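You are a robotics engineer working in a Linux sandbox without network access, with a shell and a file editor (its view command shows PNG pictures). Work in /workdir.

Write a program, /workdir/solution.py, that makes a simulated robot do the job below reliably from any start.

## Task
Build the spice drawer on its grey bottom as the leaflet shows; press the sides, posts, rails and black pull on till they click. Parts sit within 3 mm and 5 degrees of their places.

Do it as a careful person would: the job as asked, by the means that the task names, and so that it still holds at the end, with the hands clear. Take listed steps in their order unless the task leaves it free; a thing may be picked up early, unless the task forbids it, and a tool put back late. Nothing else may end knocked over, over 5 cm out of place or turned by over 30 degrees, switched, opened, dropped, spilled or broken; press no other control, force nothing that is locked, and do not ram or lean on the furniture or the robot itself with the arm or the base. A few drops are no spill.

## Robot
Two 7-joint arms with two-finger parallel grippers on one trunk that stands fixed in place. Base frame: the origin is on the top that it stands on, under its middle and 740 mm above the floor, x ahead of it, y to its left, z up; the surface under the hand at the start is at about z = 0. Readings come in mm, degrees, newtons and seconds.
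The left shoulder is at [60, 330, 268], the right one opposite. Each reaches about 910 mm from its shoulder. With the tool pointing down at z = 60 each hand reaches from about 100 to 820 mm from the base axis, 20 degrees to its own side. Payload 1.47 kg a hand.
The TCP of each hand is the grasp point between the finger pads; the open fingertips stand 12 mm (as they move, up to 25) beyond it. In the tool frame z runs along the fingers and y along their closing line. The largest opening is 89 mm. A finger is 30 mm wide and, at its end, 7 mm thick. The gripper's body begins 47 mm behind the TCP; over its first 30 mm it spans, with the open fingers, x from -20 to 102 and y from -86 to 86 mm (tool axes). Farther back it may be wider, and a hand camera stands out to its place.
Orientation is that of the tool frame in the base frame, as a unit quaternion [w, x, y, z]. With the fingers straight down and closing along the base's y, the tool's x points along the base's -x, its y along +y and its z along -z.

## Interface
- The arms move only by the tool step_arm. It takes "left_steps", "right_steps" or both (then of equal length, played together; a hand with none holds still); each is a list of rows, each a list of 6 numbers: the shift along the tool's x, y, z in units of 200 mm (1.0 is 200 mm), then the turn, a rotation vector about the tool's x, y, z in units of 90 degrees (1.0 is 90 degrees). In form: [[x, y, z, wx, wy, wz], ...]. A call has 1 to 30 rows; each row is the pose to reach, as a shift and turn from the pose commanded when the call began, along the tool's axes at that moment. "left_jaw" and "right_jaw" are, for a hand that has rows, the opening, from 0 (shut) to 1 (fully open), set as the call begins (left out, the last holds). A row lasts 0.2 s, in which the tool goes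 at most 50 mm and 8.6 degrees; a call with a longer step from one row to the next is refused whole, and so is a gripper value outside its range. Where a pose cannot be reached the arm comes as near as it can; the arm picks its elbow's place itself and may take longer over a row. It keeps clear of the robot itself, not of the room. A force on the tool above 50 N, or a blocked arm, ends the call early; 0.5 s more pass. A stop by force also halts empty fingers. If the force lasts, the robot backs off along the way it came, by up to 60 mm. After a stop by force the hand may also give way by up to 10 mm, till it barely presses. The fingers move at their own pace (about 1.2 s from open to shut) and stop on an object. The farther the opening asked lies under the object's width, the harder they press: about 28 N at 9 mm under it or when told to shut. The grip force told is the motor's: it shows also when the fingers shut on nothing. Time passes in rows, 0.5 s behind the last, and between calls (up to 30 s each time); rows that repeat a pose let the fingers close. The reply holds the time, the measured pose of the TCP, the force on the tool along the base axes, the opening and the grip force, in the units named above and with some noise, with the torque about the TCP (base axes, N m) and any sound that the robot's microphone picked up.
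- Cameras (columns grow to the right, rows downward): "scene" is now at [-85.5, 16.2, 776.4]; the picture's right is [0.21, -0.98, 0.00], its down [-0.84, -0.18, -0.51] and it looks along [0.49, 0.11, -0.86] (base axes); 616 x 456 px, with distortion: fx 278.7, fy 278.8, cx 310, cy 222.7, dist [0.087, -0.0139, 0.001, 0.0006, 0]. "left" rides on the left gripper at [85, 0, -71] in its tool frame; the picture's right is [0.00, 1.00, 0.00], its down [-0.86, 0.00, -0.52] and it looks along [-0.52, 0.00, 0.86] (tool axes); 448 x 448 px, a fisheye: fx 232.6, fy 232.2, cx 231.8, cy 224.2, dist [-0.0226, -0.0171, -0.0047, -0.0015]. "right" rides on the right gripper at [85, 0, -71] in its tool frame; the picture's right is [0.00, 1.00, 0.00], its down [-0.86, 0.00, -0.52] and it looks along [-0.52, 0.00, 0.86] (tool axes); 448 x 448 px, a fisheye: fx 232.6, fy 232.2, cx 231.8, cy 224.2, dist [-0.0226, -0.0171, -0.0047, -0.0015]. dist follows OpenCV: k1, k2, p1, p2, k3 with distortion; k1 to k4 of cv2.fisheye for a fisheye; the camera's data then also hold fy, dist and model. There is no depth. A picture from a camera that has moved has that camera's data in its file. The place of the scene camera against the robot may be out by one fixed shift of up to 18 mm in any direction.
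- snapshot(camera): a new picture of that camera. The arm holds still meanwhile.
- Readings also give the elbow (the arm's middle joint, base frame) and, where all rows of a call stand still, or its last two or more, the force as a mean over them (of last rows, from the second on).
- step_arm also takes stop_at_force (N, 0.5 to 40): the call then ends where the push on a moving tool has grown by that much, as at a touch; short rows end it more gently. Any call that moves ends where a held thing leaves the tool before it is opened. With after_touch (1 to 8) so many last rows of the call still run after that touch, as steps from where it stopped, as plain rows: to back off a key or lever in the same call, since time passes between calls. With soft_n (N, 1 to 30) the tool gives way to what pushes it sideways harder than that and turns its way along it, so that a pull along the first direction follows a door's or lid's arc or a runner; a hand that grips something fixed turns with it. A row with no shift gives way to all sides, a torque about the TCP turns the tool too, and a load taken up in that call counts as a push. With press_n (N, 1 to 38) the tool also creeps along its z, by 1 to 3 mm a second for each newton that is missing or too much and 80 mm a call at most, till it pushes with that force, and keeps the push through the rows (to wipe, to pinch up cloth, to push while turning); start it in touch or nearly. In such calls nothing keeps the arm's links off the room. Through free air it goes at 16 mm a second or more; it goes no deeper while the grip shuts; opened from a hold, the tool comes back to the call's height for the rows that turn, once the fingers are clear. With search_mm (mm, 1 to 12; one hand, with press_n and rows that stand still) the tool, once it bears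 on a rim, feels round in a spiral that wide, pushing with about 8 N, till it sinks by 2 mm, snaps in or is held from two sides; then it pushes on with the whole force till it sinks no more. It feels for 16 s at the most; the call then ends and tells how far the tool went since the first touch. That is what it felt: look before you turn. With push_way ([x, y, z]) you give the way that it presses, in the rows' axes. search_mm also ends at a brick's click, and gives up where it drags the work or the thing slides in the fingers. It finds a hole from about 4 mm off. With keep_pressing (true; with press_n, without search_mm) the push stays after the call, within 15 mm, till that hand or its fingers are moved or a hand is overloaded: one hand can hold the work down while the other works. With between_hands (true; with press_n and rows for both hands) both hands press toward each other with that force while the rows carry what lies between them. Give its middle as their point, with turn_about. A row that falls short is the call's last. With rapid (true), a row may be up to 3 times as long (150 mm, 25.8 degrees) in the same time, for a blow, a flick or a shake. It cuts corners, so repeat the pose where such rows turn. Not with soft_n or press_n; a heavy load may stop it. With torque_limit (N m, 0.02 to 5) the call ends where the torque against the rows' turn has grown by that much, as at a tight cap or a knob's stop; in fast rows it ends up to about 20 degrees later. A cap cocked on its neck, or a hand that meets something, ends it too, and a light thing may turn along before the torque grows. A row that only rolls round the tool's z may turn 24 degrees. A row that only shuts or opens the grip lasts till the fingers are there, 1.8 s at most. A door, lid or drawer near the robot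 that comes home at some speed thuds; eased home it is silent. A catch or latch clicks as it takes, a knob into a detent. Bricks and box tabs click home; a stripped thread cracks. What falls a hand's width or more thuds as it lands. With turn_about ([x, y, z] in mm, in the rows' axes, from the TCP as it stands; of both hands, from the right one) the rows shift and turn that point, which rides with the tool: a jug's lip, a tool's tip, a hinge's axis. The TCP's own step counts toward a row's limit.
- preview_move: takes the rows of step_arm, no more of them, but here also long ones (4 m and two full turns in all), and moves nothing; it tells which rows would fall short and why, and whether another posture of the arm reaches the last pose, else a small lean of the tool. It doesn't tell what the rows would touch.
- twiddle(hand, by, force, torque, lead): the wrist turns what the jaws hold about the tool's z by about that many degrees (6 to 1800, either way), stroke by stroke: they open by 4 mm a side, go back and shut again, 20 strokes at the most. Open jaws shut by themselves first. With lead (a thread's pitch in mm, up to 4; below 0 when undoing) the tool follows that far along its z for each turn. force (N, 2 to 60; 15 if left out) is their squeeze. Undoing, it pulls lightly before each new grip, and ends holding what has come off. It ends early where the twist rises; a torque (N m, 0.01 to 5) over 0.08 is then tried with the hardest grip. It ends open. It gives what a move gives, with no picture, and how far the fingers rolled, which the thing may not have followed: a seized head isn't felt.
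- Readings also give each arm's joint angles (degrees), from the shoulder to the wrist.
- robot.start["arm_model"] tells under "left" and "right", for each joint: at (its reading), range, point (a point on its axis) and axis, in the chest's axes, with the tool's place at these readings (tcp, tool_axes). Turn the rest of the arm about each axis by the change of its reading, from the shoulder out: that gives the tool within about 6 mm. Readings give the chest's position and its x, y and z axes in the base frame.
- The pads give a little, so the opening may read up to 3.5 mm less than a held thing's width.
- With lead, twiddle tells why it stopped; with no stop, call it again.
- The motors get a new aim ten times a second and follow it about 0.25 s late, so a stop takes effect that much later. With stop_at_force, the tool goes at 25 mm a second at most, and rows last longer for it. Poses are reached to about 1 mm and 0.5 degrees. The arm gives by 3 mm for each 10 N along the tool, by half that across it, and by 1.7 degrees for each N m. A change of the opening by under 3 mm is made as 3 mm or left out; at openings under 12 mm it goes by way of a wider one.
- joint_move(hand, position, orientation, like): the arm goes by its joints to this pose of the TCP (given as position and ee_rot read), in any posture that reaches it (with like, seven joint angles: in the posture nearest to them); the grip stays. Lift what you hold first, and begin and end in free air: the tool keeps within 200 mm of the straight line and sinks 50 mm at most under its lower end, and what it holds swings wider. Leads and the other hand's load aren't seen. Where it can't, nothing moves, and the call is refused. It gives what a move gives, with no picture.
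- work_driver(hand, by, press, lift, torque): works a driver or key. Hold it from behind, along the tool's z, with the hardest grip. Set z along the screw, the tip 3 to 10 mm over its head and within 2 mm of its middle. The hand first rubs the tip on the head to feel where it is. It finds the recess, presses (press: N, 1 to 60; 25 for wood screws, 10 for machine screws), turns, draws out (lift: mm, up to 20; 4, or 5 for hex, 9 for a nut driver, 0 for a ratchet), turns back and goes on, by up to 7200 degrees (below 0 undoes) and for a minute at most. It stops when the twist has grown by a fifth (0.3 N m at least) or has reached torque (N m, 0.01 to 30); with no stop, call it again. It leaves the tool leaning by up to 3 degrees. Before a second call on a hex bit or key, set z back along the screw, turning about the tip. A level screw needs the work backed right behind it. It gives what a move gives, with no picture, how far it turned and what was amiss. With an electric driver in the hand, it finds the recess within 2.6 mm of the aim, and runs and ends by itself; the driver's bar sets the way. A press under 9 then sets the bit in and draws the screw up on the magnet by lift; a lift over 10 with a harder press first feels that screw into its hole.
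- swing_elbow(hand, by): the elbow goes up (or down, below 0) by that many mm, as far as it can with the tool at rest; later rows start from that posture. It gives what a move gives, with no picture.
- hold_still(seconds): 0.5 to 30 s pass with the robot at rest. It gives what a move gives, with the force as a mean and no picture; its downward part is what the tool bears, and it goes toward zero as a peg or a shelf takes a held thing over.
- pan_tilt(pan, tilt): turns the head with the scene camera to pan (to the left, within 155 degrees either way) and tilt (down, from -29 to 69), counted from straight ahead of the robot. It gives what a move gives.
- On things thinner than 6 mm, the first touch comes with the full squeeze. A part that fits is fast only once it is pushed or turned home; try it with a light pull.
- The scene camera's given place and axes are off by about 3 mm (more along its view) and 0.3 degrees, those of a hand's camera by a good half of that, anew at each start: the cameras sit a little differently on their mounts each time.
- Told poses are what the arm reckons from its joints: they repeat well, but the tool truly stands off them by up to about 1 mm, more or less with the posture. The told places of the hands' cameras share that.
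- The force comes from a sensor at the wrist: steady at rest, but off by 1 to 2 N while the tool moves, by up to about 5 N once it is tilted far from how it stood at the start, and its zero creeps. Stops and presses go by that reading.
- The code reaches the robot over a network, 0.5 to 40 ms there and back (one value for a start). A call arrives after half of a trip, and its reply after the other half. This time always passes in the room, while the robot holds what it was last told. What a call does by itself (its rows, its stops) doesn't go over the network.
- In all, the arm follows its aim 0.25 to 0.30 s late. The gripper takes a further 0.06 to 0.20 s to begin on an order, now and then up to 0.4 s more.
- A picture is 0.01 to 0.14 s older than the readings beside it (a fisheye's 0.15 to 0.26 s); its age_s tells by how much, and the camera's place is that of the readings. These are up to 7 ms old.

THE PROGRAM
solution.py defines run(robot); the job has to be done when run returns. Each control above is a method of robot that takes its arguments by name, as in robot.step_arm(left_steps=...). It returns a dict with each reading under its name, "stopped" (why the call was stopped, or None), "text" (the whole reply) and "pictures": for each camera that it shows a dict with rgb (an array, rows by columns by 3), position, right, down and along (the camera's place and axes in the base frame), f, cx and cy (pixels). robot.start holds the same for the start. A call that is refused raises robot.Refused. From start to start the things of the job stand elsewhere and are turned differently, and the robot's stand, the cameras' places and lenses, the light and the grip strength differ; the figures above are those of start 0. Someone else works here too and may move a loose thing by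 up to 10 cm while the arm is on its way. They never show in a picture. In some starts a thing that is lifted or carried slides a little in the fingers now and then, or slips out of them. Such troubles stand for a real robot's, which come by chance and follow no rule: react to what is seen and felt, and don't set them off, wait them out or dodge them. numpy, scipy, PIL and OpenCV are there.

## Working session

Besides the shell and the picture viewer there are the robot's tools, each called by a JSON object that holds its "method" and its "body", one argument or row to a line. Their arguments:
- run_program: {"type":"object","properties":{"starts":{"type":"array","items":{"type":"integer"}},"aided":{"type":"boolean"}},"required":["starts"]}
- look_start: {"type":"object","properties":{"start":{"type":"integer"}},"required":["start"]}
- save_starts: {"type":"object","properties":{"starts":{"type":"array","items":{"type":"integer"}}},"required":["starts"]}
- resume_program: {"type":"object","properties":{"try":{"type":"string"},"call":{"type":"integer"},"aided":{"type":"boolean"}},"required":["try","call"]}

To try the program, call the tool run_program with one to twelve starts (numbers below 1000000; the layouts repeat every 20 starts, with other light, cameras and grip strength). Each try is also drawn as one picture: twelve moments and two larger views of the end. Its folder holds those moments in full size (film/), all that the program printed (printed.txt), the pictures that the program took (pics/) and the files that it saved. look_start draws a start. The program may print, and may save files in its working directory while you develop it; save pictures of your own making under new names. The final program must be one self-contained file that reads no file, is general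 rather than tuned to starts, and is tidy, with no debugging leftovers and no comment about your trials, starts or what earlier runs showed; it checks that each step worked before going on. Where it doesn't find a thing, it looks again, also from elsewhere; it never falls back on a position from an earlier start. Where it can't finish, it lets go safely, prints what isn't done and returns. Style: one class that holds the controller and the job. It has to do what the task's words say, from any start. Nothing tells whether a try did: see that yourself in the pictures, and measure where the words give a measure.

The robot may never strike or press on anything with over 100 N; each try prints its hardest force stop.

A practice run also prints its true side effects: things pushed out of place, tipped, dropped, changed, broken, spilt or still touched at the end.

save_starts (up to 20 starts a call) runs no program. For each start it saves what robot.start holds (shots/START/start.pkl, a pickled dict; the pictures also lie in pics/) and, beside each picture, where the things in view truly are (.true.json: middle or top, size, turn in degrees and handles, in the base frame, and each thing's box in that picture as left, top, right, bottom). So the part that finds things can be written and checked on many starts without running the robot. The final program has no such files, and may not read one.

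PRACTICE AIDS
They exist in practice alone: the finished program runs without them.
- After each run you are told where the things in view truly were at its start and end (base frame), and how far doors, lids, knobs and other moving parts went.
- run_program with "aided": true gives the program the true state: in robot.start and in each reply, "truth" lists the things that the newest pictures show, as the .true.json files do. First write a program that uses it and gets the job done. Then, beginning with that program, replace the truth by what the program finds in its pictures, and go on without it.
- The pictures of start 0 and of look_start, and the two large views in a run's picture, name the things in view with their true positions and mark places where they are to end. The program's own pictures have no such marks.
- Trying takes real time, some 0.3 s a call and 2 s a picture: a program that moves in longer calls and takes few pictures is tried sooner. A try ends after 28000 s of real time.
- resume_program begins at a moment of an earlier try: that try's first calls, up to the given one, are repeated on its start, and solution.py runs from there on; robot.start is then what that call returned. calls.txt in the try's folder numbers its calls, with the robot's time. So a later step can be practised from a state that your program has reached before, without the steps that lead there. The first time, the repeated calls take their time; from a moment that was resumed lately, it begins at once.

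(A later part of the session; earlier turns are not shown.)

```bash
cd /workdir; sed -n 880,1200p dev/sol.py
```

```text
    def grip(self, part):
        """Brings the open fingers over the part in its rack and shuts them; tells whether they have got it.

        If that pulls the hand sideways, the rack is not quite where it seemed, and the hand gives way.
        """
        hand, T = part.hand, part.home @ part.grip
        if self.go(hand, T, step=5, stop_at_force=8):
            self.tare(hand)
            self.set_jaw(hand, 0)
        if not self.holding(part):
            self.set_jaw(hand, part.width + 16)
            self.go(hand, raised(T, 40))
            return False
        slip = (self.tool(hand) - T)[:3, 3] @ part.home[:3, :3]
        self.held, part.grip = part, pose(slip[0], 0, slip[2]) @ part.grip
        if norm(self.load(hand)[:2]) > 3:
            part.home = part.home @ pose(y=slip[1])
            self.go(hand, part.home @ part.grip)
        return True

    def pick(self, part):
        """Takes the part out of its rack."""
        hand = part.hand
        self.straighten(hand)
        part.grip = self.choose_grip(part)
        if not self.locate(part):
            return False
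        self.go(hand, raised(part.home @ part.grip, 27))
        if not self.grip(part):
            return False
        self.go(hand, raised(self.aim[hand], 16), step=8)
        if len(self.sightings[hand]) == 3 and self.holding(part):
            self.calibrate_on(part)
        return True

    def holding(self, part):
        return (2 if part.shape is POST else part.width - 2.5) < self.reply[f'{part.hand}_width'] < part.width + 2.5

    def safe_height(self, part):
        """The height at which the hand carries the part well clear of everything."""
        tops = [p.place[2, 3] for p in self.parts if p.done]
        return max(tops + [BOTTOM_TOP + 56]) + 35 - part.shape.boxes[:, 2].min() + part.grip[2, 3]

    def present(self, part, height):
        """Carries the part over its seat at that height and looks; returns the seat, or None if the part has slipped out."""
        hand = part.hand
        aside = 20 if min(part.seat[:2, 3]) < -100 else -20
        for shift, rise, yaw in ((aside, 26, 6), (-aside / 2, 45, -8), (aside, 80, 12)):
            rise += part.gates[0].height + 8 * (part.shape is FRONT)
            self.travel(hand, turned(raised(self.seat(part) @ pose(y=shift) @ part.grip, rise), yaw), height=height)
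            height = 0
            if not self.holding(part):
                return None
            seat = self.see_drawer(self.look(hand), part)
            if seat is not None:
                return seat
        raise RuntimeError('the drawer is not to be made out')

    def feel(self, part, seat, gate, ends):
        """Puts the two ends of the part's leading edge at these offsets from the gate; returns the forces on them."""
        hand = part.hand
        _, yaw, rise = np.degrees((ends[1] - ends[0]) / (2 * gate.half))
        edge = seat @ pose(*ends.mean(0) + (0, 0, gate.height + gate.edge), pitch=-rise, yaw=yaw)
        self.go(hand, edge @ pose(z=-gate.edge) @ part.grip)
        load = self.load(hand)
        torque = (1000 * load[3:] + np.cross(self.aim[hand][:3, 3] - edge[:3, 3], load[:3])) @ edge[:3, :3]
        return load[:3] @ edge[:3, :3] / 2 + np.outer((-1, 1), (0, torque[2], -torque[1])) / (2 * gate.half)

    def note_bearing(self, part, seat, gate, x):
        """The part bears on the gate's rim at x. If it seems to be elsewhere, it has turned or slid in the pads."""
        point = moved(inv(seat) @ self.tool(part.hand) @ inv(part.grip), np.array([x, 0, gate.edge]))
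        lever = x - part.grip[0, 3]
        share = (gate.height + gate.edge - point[2]) / (lever ** 2 + 50 ** 2)
        part.grip = part.grip @ pose(z=PAD_MIDDLE + share * 50 ** 2, pitch=-math.degrees(share * lever)) @ pose(z=-PAD_MIDDLE)

    def lower(self, part, seat, gate, ends, lead, creep=0):
        """Takes the lead ends 5 mm into the gate, rubbing them about on its rim for as long as they bear.

        The part gives way to what guides it. With each rub it also creeps endwise, till it meets a wall.
        """
        give = np.array([0.25, 0.2 + gate.half / 300, 0.15 + gate.half / 200])
        start, rubs, step = ends.mean(0), iter(gate.rubs), 2.2
        ends[lead, 1:] = start[1], -1.1
        while True:
            forces = self.feel(part, seat, gate, ends)
            _, across, up = forces[lead].sum(0)
            ends[:, 0] += give[0] * forces[:, 0].sum()
            ends[:, 1] += give[1] * (forces[:, 1] - forces[:, 1].clip(-0.25, 0.25))
            if up > max(0.7 / give[2], abs(across)):
                rub = next(rubs, None)
                if rub is None:
                    return False
                self.note_bearing(part, seat, gate, np.clip(forces[lead, 2] @ ENDS[lead] / up, -1, 1) * gate.half)
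                ends[:, 0] = start[0] + rub[0] if rub[0] else np.clip(ends[:, 0] + creep, -9, 9)
                ends[lead, 1:], step = (start[1] + rub[1], -1.1), 1.1
            elif ends[lead[0], 2] > -4.5:
                ends[lead, 2] -= step
            else:
                return True

    def feel_through(self, part, seat, gate, first):
        """Works the part past a gate; returns the seat as it was felt, or None if the way in was not found.

        Between two walls, the first end goes in short of its wall and is then slid toward it to make room for the other.
        """
        outward = ENDS[first]
        ends = np.array([[-outward * gate.short, 0, 6.0]] * 2)
        if not self.lower(part, seat, gate, ends, [first] if gate.short else [0, 1]):
            return None
        if gate.short:
            ends[:, 0] = outward * 0.1
            if not self.lower(part, seat, gate, ends, [1 - first], outward * 0.45):
                return None
            ends[:, 0] -= np.clip(ends[:, 0], *sorted((0, outward * 0.5)))
        return seat @ pose(*ends.mean(0)[:2], yaw=math.degrees(ENDS @ ends[:, 1] / (2 * gate.half)))

    def peck(self, part, seat, gate):
        """Presses the part down here and there till its chamfers find their way in; returns the seat as it was felt."""
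        hand, height = part.hand, 0
        for rub in gate.rubs:
            T = seat @ pose(*rub, gate.height) @ part.grip
            over = raised(T, 1.5 + np.clip(height, 0, 3))
            self.go(hand, at_height(self.aim[hand], max(over[2, 3], self.aim[hand][2, 3])), over)
            if norm(self.load(hand)[:3]) > 4 or not self.holding(part):
                break
            height = self.press(hand, T, 10, reach=0.75 * gate.height)
            if height < -min(0.62 * gate.height, 6.5):
                return pose(*(self.tool(hand) - seat @ part.grip)[:2, 3]) @ seat
        return None

    def sound(self, part, rim, droops=False):
        """Lowers the part step by step to just over a rim. If it has slid down in the pads, it touches early.

        A part that is held off its middle droops at its far end as it slides.
        """
        hand, T = part.hand, rim @ part.grip
        self.go(hand, raised(T, 21))
        self.go(hand, hold=1)
        self.settle(hand)
        self.tare(hand)
        for height in np.linspace(18, 3, 7):
            self.go(hand, raised(T, height))
            force = self.load(hand)[2]
            if force > 0.9:
                slid = self.tool(hand)[2, 3] - T[2, 3] + 0.2 * force
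                droop = 0.3 * slid * droops
                part.grip = raised(part.grip, slid - 2.5 * droop) @ pose(pitch=-droop)
                self.go(hand, raised(T, slid + 4), raised(rim @ part.grip, 4), hold=1)
                break
        self.settle(hand)
        self.tare(hand)

    def insert(self, part, seat, first):
        """Brings the part down to just over its seat; returns the seat as it was felt, or None if it does not go.

        A part that is deep in its slots and lands a little early has slid in the pads.
        """
        rim = pose(-3 * max(1, part.gates[0].short) * ENDS[first], 2.5 * (part.shape is FRONT), part.gates[0].height)
        self.sound(part, seat @ rim, droops=part.shape is WALNUT and first == 1)
        if part.clicks:
            return self.peck(part, seat, part.gates[0])
        for gate, below in zip(part.gates, [g.height for g in part.gates[1:]] + [0]):
            seat = self.feel_through(part, seat, gate, first) if self.holding(part) else None
            if seat is None:
                return None
            if not self.go(part.hand, raised(seat @ part.grip, below + 2.5), step=5, stop_at_force=7):
                early = (self.tool(part.hand) - seat @ part.grip)[2, 3]
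                if early > 12:
                    return None
                part.grip = raised(part.grip, early)
        return seat

    def press(self, hand, T, limit, reach=16, slant=SLANTS[0], listen=False):
        """Presses down at T, harder and harder; returns the height over T that the tool got to, and ends pressing lightly.

        It stops at the force limit, at the reach, when the grip slips, or, if it listens, at a snap.
        The arm gives outward as it presses, so it is aimed inward by as much.
        """
        inward = SHOULDER[hand] - T[:2, 3]
        inward = inward * 0.19 / norm(inward) + slant / 6.7
        trim, force, depth, since = np.zeros(2), 0.0, -0.5, len(self.heard)
        while force < limit - 1 and (depth < reach or force > 3) and depth < reach + limit / 1.9 + 4:
            more = min(4 + force, 7, limit - force)
            depth += more / 1.9
            if not self.go(hand, pose(*inward * (force + more * min(1, 0.3 + force / 3)) + trim, -depth) @ T, step=1.9):
                break
            load = self.load(hand)
            slipping = force > 12 and load[2] < force + 0.2 * more - 0.5
            trim, force = trim + 0.08 * (load[:2] + slant * load[2]), max(load[2], 0.0)
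            if slipping or listen and self.heard[since:][-1:] == ['snap']:
                break
        height = self.tool(hand)[2, 3]
        if force > 5:
            self.go(hand, pose(*inward * 4 + trim / 2) @ at_height(T, height - 2), step=4)
        return height - T[2, 3]

    def reseat(self, part):
        """Grips a side whose pegs have jumped onto the rims of their holes, between two dividers, and rubs them in again."""
        hand = part.hand
        part.home, part.grasp = raised(part.place, 6), (28, 4)
        part.grip = self.choose_grip(part)
        self.travel(hand, raised(part.home @ part.grip, 27), part.width + 16)
        if self.grip(part):
            for rub in RINGS:
                T = part.place @ pose(*rub, 6) @ part.grip
                self.go(hand, raised(T, 1), hold=1)
                if self.press(hand, T, 10, reach=5) < -3.5:
                    break
            self.let_go(part, part.place)

    def push_home(self, part, force, aside=0):
        """Presses a part on with the shut fingertips, which take more force than the grip does; tells whether it snapped.

        For as long as it springs open again, it is pressed at other spots and slants.
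        """
        hand, since = part.hand, len(self.heard)
        lean = pose(*-part.grip[:3, 3]) @ part.grip
        tips = pose(z=FINGERTIPS + 15 * abs(lean[2, 0]) + 5) @ lean
        covered = any(p.done and p.shape is RAIL and part.name in p.guides for p in self.parts)
        spots = [x for x in part.clicks if x > 120 or not covered]
        for x, slant in itertools.islice(zip(itertools.cycle(spots), itertools.cycle(SLANTS)), 8):
            T = part.place @ pose(x + 2 * aside, 7 * (part.shape is PULL) + aside) @ tips
            near, latest = norm((self.aim[hand] - T)[:2, 3]) < 10, len(self.heard)
            self.travel(hand, raised(T, 4), 0, height=0 if near else BOTTOM_TOP + 135)
            self.tare(hand)
            height = self.press(hand, T, force, slant=slant, listen=True)
            self.go(hand, raised(T, 6), hold=2)
            if height > -1 and part.done and 'bottom' in part.guides:
                self.reseat(part)
                break
            if self.heard[latest:][-1:] != ['pop'] or part.shape is RAIL or part.shape is PULL:
                break
        return 'snap' in self.heard[since:]

    def fasten(self):
        """Presses on again whatever has sprung open as the work went on; tells whether all joints are closed.

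        The sides spring open most easily and are tried first. Each round presses harder and takes in more parts.
        """
        fastened = [part for part in self.parts if part.done and part.clicks]
        railed = [part.hand for part in fastened if part.shape is RAIL]
        sides = [part for part in fastened if 'bottom' in part.guides]
        posts = [part for part in fastened if part.shape is POST and part.hand not in railed]
        tops = [part for part in fastened if part.shape is RAIL or part.shape is PULL]
        rounds = (sides, 14), (posts, 18), (sides, 20), (tops, 45), (sides, 14), (posts, 35), (sides, 32), (sides, 20)
        for parts, force in rounds:
            for part in parts:
                if self.joints() < len(fastened):
                    self.push_home(part, force)
        return self.joints() >= len(fastened)

    def check(self, part):
        """Looks whether the part sits where it belongs."""
        for rise, yaw in ((75, 8), (110, -10)):
            self.travel(part.hand, turned(raised(self.seat(part) @ part.grip, rise), yaw), part.width + 14, height=0)
            view = self.look(part.hand)
            seat = self.see_drawer(view, part)
            if seat is not None:
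                f = fit(view, part.shape.strokes, seat, (2, 2, 0, 0, 0, 0), (1.5, 1.5, 1, 0, 0.5, 0.4), self.solids(part.hand))
                if f.score > 0.5 and norm(f.pose[:3, 3] - seat[:3, 3]) < 3:
                    return True
        return False

    def put_back(self, part):
        """Stands the held part in its rack again and lets go. A rail rests more safely across the dividers' empty racks."""
        hand, rim = part.hand, min(12, part.gates[0].height)
        if part.shape is RAIL:
            part.home = self.drawer[hand] @ RAIL_REST[hand]
        self.travel(hand, raised(part.home @ part.grip, rim + 50), height=self.safe_height(part) + 25)
        self.sound(part, part.home @ pose(0, 3.5, rim))
        self.peck(part, part.home, Gate(rim))
        self.go(hand, raised(part.home @ part.grip, -4), step=3, stop_at_force=6)
        self.let_go(part, part.home)

    def let_go(self, part, place):
        self.set_jaw(part.hand, part.width + 14)
        self.held, part.place = None, place
        self.go(part.hand, raised(self.aim[part.hand], 40))

    def withdraw(self, hand, height):
        """Lifts a part out again, rocking it where it sticks lest the frame come along; tells whether it came freely."""
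        start = self.aim[hand]
        for rock in (0, 4, -4, 8, -8, 12, -12):
            self.go(hand, at_height(start, self.aim[hand][2, 3]) @ pose(pitch=rock))
            if self.go(hand, at_height(self.aim[hand], height), step=2.5, stop_at_force=5):
                return rock == 0
        raise RuntimeError('a part is stuck half way in')

    def bring_in(self, part, first):
        """Takes the held part to its seat, presses it down and lets go; tells whether it got there."""
        hand = part.hand
        for first, height in ((first, self.safe_height(part)), (1 - first, 0)):
            seen = self.present(part, height) if self.holding(part) else None
            if seen is None:
                return False
            seat = self.insert(part, seen, first)
            if seat is not None:
                self.go(hand, raised(seat @ part.grip, 1.5))
                self.press(hand, raised(seat @ part.grip, 0.5), 18 if part.clicks else 5, listen='bottom' in part.guides)
                self.let_go(part, seat)
                return True
            jammed = self.reply['stopped']
            if not self.withdraw(hand, (seen @ part.grip)[2, 3] + part.gates[0].height + 24) or jammed:
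                break
        return False

    # Getting back a part that has slipped out

    def orbit(self, hand, spot, relief):
        """Views from four sides of what lies under a spot; the hand stays over the kit and clear of the shoulders."""
        drawer, views = self.drawer[hand], []
        T = off_shoulders(pose(*moved(drawer, moved(inv(drawer), spot).clip((-180, -450, 0), (90, 450, 999)))) @ DOWN)
        with contextlib.suppress(RuntimeError, self.robot.Refused):
            self.travel(hand, raised(T, max(0, 55 - clearance(relief, T[None, :3, 3], 40))), 0)
            T = self.aim[hand]
            for yaw in (105, 35, -35, -105):
                if self.go(hand, T @ pose(yaw=yaw), hold=2):
                    views.append(self.look(hand))
            self.go(hand, T)
        return views
```

```bash
cd /workdir; sed -n 1200,1502p dev/sol.py
```

```text
        return views

    def hunt(self, part, case):
        """Looks about for a part, and again from close by wherever it seems to lie; returns its pose and the relief.

        A find has to show more clearly the farther it is from the hand and from where the part was last held,
        and the more often its place has been tried in vain, and less so as the hunt goes on.
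        """
        hand, form, drawer = part.hand, part.shape, self.drawer[part.hand]
        self.rise(hand, 200)
        solids = [(drawer, KIT), (np.eye(4), TRUNK)] + self.solids(hand, part)
        places, views, spots, finds = [part.home, self.seat(part)], [], [], []
        relief = survey(solids, [(T @ form.core, form.half[None, :, None] * ENDS) for T in places], drawer, case.tried)
        starts = [case.next] * int(norm(case.next - case.last) > 40) + [case.last]
        around = case.last + [(-110, 0), (130, 0), (0, 160 * SIGN[hand]), (0, -160 * SIGN[hand])]
        for xy in (*starts, part.home[:2, 3] + (60, 60 * SIGN[hand]), drawer[:2, 3], *around):
            spots.append(np.r_[xy, 200])
            for closer in range(4):
                for view in self.orbit(hand, spots[-1], relief):
                    mark_edges(view, solids, [(drawer, BEYOND), (np.eye(4), TRUNK)])
                    views = views[-15:] + [view]
                if not views:
                    break
                found = search_near(form, views, relief, search_about(form, views, relief, spots) + places, case.heading)
                middle = (found.pose @ form.core)[:3, 3]
                if closer and norm(middle[:2] - spots[-1][:2]) < 30:
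                    found = search_near(form, views[-4 if form is POST else -8:], relief, [found.pose], case.heading)
                    doubt = norm(middle[:2] - starts, axis=1).min() / 3000 + 0.02 * vain_tries(form, relief, found.pose)
                    finds.append((found.share - doubt, found.pose))
                    share, place = max(finds, key=lambda find: find[0])
                    if share > 0.47 - 0.035 * len(finds):
                        return place, relief
                    break
                floor = middle[2] - clearance(relief, middle[None], 40)
                spots.append(np.r_[middle[:2], max(100, max(floor, middle[2]) + 2 * form.half[1:].max() + 50)])
        raise RuntimeError(f'the {part.name} is not to be found')

    def drag(self, hand, plan):
        """Drags a part along with the shut fingertips pressed on it."""
        self.travel(hand, raised(plan.pose, 30), 0)
        if not self.go(hand, raised(plan.pose, -8), step=5, stop_at_force=4):
            self.go(hand, raised(self.aim[hand], -4))
            self.go(hand, pose(*plan.shift) @ self.aim[hand], step=5, stop_at_force=20)
        self.go(hand, raised(self.aim[hand], 40))

    def snatch(self, part, grasp, case):
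        """Makes the grasp and lifts the part; tells whether the hand has got it, and nothing else.

        Fingers that shut on nothing count much against the place.
        """
        def got_it(slant):
            most = 1.2 if part.shape is POST else 4 + 25 * slant
            return self.gripping(hand) and -7 < self.reply[f'{hand}_width'] - grasp.width < most

        hand, T, above = part.hand, grasp.pose, raised(grasp.before, 40)
        self.travel(hand, above, grasp.opening)
        self.go(hand, grasp.before, T, step=5, stop_at_force=5)
        short = -(inv(T) @ self.tool(hand))[2, 3]
        part.grip = grasp.grip @ pose(z=-short)
        if short < grasp.depth - 1:
            self.set_jaw(hand, 0)
            if got_it(grasp.slant):
                T = self.aim[hand]
                if self.go(hand, raised(T, 60), step=5, stop_at_force=20) and got_it(grasp.slant / 4):
                    return True
                self.go(hand, T, step=5, stop_at_force=8)
            elif not self.gripping(hand):
                case.tried += case.tried[-1:] * 2
            self.set_jaw(hand, grasp.opening)
        self.go(hand, self.aim[hand] @ pose(z=min(0, short - grasp.depth - 4)), above)
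        return False

    def hang(self, part, station, lean):
        """Holds the part on end at the station, for the other hand to take from above; tells whether that has got it."""
        hand, other, form = part.hand, OTHER[part.hand], part.shape
        self.travel(hand, pose(380, 60 * SIGN[hand], 330) @ DOWN, height=330)
        if not self.gripping(hand):
            return False
        self.swing(hand, station @ pose(pitch=-lean), STATION_POSTURE)
        core = self.tool(hand) @ inv(part.grip) @ form.core
        top = core[:3, 3] + core[:3, 0] * np.sign(core[2, 0]) * form.half[0]
        yaw = 0 if form is POST else (SIGN[hand] * math.degrees(math.atan2(core[1, 2], core[0, 2])) + 45) % 180 - 45
        fingers = moved(self.tool(hand), np.array([-18, 0, FINGERTIPS]))
        T = pose(*top[:2], max(top[2] + 3, fingers[2] + FINGERTIPS), yaw=SIGN[hand] * yaw) @ DOWN
        self.set_jaw(other, part.width + 40)
        self.unwind(other, raised(T, 50))
        if self.go(other, T, step=5, stop_at_force=6):
            self.set_jaw(other, 0)
        if not self.gripping(other):
            self.set_jaw(other, part.width + 40)
            self.go(other, raised(T, 50))
            self.unwind(other, self.parking(other))
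            return False
        part.grip = inv(self.tool(hand) @ inv(part.grip)) @ self.tool(other)
        self.set_jaw(hand, FULL_OPENING)
        self.go(hand, self.aim[hand] @ pose(z=-90), station @ pose(-20, 0, -110))
        return self.gripping(other)

    def take_over(self, part, station):
        """Looks at the hanging part from all sides, has it turned top first and takes it in the usual grip."""
        hand, other, form = part.hand, OTHER[part.hand], part.shape
        hung = pose(*station[:3, 3] + (0, 0, form.half[0])) @ DOWN
        views = []
        self.go(other, turned(hung, 45 * SIGN[hand]))
        for yaw in (-70, 15, 100, 185):
            self.go(other, turned(hung, yaw * SIGN[hand]), hold=2)
            view, (tool, fingers) = self.look(hand), self.fingers(other)
            view.eye, view.fingers = inv(tool) @ view.eye, (inv(tool) @ view.tool, view.fingers[1])
            mark_edges(view, [(np.eye(4), fingers)])
            views.append(view)
        guess = inv(part.grip)
        found = search_near(form, views, None, [guess] * 3, guess[:3, 0], (5, 3, 1.5, 1))
        if found.share < 0.4 or not self.gripping(other):
            return False
        place = pinched(form, by_its_holes(views, found.pose) if form is RAIL else found.pose)
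        part.grip = self.choose_grip(part) @ pose(yaw=180 * (place[2, 0] < 0))
        T = station @ inv(place @ part.grip)
        self.go(other, turned(hung, 45 * SIGN[hand]))
        self.go(other, T, hold=2)
        self.go(hand, station @ pose(z=-45), jaws={hand: part.width + 24})
        if self.go(hand, station, step=5, stop_at_force=6):
            self.set_jaw(hand, 0)
        if not self.holding(part):
            self.set_jaw(hand, FULL_OPENING)
            self.go(hand, self.aim[hand] @ pose(z=-45), station @ pose(-20, 0, -110))
            return False
        self.set_jaw(other, part.width + 24)
        self.go(other, T @ pose(z=-50))
        self.unwind(other, self.parking(other))
        return True

    def rerack(self, part, lean):
        """Stands a part that is held anyhow in its rack, by way of the other hand.

        That hand keeps a post, which hangs upright in it, and stands it in a hole that both hands reach.
        The front needs no second hand if it is held by its top edge, where it would be too heavy to hold out sideways.
        """
        hand, other = part.hand, OTHER[part.hand]
        station = pose(380, 0, 300, pitch=90, yaw=-90 * SIGN[hand])
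        if part.shape is FRONT and part.grip[2, 2] < -0.9:
            self.rise(hand, 300)
        elif not self.hang(part, station, lean):
            return False
        elif part.shape is POST:
            self.unwind(hand, self.parking(hand))
            part.hand, part.home = other, self.drawer[other] @ SPARE_HOLE
            part.grip = pose(z=norm((inv(POST.core) @ part.grip)[:3, 3]) - POST.half[0]) @ DOWN
        elif any(self.gripping(other) and self.take_over(part, station) for _ in range(3)):
            self.unwind(hand, pose(380, 60 * SIGN[hand], 330) @ DOWN)
        else:
            return False
        self.unwind(part.hand, at_height(part.home @ part.grip, 300))
        self.held = part
        try:
            self.put_back(part)
            self.rise(part.hand, 250)
            self.unwind(part.hand, pose(*part.home[:2, 3], 250) @ DOWN)
        finally:
            part.hand = hand
        return True

    def lay_down(self, hand):
        """Lowers what the hand holds onto the racks that both hands reach and lets go."""
        drawer = self.drawer[hand]
        T = drawer @ pose(0, -math.copysign(260, drawer[1, 3]), 290) @ DOWN
        self.park(OTHER[hand])
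        self.rise(hand, 280)
        self.unwind(hand, T)
        self.go(hand, at_height(T, 30), step=5, stop_at_force=4)
        self.set_jaw(hand, self.reply[f'{hand}_width'] + 25)
        self.go(hand, T)

    def fetch(self, part, place, relief, case, askew):
        """One try at bringing a part from that place to its rack; tells whether it got there.

        If it lies too close to other things to be gripped well, it is only dragged or lifted into the open.
        If it is merely askew in its rack, it is lifted and set down again.
        """
        grasp = plan_grasp(part, place, relief, case.missed)
        if grasp.cost + 5 * len(case.missed) > 20:
            detour = plan_drag(part, place, relief)
            if detour.cost < min(50, grasp.cost - 5 - 4 * (case.drags - len(case.missed))):
                case.drags += 1
                self.drag(part.hand, detour)
                return False
        case.missed.append(grasp.pose)
        if grasp.cost > 50 or not self.snatch(part, grasp, case):
            return False
        case.last, case.missed, case.tried, case.drags = None, [], [], 0
        if not askew or part.grip[2, 2] > -0.9:
            return grasp.handy and self.rerack(part, grasp.lean)
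        self.held = part
        self.put_back(part)
        return True

    def retrieve(self, part, suspect):
        """Looks for a part and works at it till it stands in its rack; tells if it is on its seat instead.

        One that is nearly in its rack is taken to be the right way round, unless it is suspect. The case keeps where
        the part was last held, where to look next, which way it points, and what was tried in vain.
        """
        hand, form = part.hand, part.shape
        case = Record(last=None, next=None, heading=(self.tool(hand) @ inv(part.grip))[:3, 0], missed=[], tried=[], drags=0)
        self.drawer = dict(self.kit)
        for _ in range(14):
            self.held = None
            if case.last is None:
                case.last = case.next = self.tool(hand)[:2, 3]
            for holder in filter(self.gripping, SIGN):
                self.lay_down(holder)
                case.last = case.next = self.tool(holder)[:2, 3]
            place, relief = self.hunt(part, case)
            middle = (place @ form.core)[:3, 3]
            standing = form is POST and abs(place[2, 2]) > 0.95
            if standing:
                place = pose(*middle + (0, 0, POST.half[0]))
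            to_seat, to_rack = (min((figures(inv(goal) @ T) for T in lookalikes(form, place)), key=lambda q: norm(q[3:]))
                                for goal in (self.seat(part), part.home))
            if np.all(np.abs(to_seat) < (3, 3, 3, 6, 2, 2)):
                part.place = self.seat(part)
                return True
            if standing or not suspect and np.all(np.abs(to_rack) < (25, 3, 3, 45 if form is RAIL else 8, 1.5, 2)):
                part.home = part.place = place if standing else part.home @ pose(to_rack[0])
                return False
            askew = not suspect and form is not RAIL and np.all(np.abs(to_rack) < (30, 12, 18, 20, 12, 12))
            if askew:
                place = part.home @ pose(*to_rack)
            case.next, case.heading = middle[:2], place[:3, 0]
            case.tried.append(middle)
            with contextlib.suppress(RuntimeError, self.robot.Refused):
                if self.fetch(part, place, relief, case, askew):
                    suspect = False
                    if form is POST:
                        return False
        raise RuntimeError(f'the {part.name} cannot be picked up')

    # The job

    def confirm(self, part, since):
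        """Tells whether a part that was let go on its seat is in, and presses it home if it has yet to snap."""
        if part.clicks:
            return 'snap' in self.heard[since:] or any(self.push_home(part, 45, aside) for aside in (0, 2, -2, 4, -4))
        return self.check(part)

    def fit_part(self, part):
        """Gets one part in. After each try that fails, the part is gripped afresh from its rack.

        One that keeps coming back is suspected of being the wrong way round.
        """
        returns = 0
        for attempt in range(7):
            since = len(self.heard)
            if self.pick(part) and self.bring_in(part, 1 - attempt % 2) and self.confirm(part, since):
                break
            racked = self.held is part and self.holding(part)
            if racked:
                self.put_back(part)
                returns += 1
            seated = not (racked and part.shape is POST) and self.retrieve(part, suspect=racked and returns % 3 == 2)
            if seated and (not part.clicks or self.confirm(part, since)):
                break
            self.fasten()
        else:
            raise RuntimeError(f'the {part.name} does not go in')
        part.done = True

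    def build(self):
        for hand in SIGN:
            self.unwind(hand, self.parking(hand))
        self.find_bottom()
        for hand in ('right', 'left'):
            self.calibrate(hand)
        for part in self.parts:
            part.home = part.place = self.drawer[part.hand] @ part.rack
        for part in self.parts:
            self.fit_part(part)
            if part.name in ('right side', 'post 4', 'pull'):
                self.fasten()
        if self.joints() < sum(bool(part.clicks) for part in self.parts):
            raise RuntimeError('a joint does not stay closed')

    def give_up(self, trouble):
        """Says what is not done, and lets go of a held part: into its rack if it can, else onto the kit."""
        missing = ', '.join(part.name for part in self.parts if not part.done)
        print(f'The drawer is not finished: {trouble}. Parts that are not in: {missing or "none"}.')
        with contextlib.suppress(RuntimeError, self.robot.Refused):
            if self.held and self.holding(self.held):
                self.put_back(self.held)
        for hand in filter(self.gripping, SIGN):
            with contextlib.suppress(RuntimeError, self.robot.Refused):
                self.lay_down(hand)

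    def run(self):
        try:
            self.build()
            print('The drawer is built.')
        except (RuntimeError, self.robot.Refused) as trouble:
            self.give_up(trouble)
        self.play({hand: self.way_home(hand) for hand in SIGN})


def run(robot):
    DrawerBuilder(robot).run()
```

```bash
cd /workdir; cp dev/sol.py solution.py; cmp dev/sol.py solution.py && echo installed; grep -n "open(\|truth\|pickle\|import os" solution.py
```

```text
installed
```

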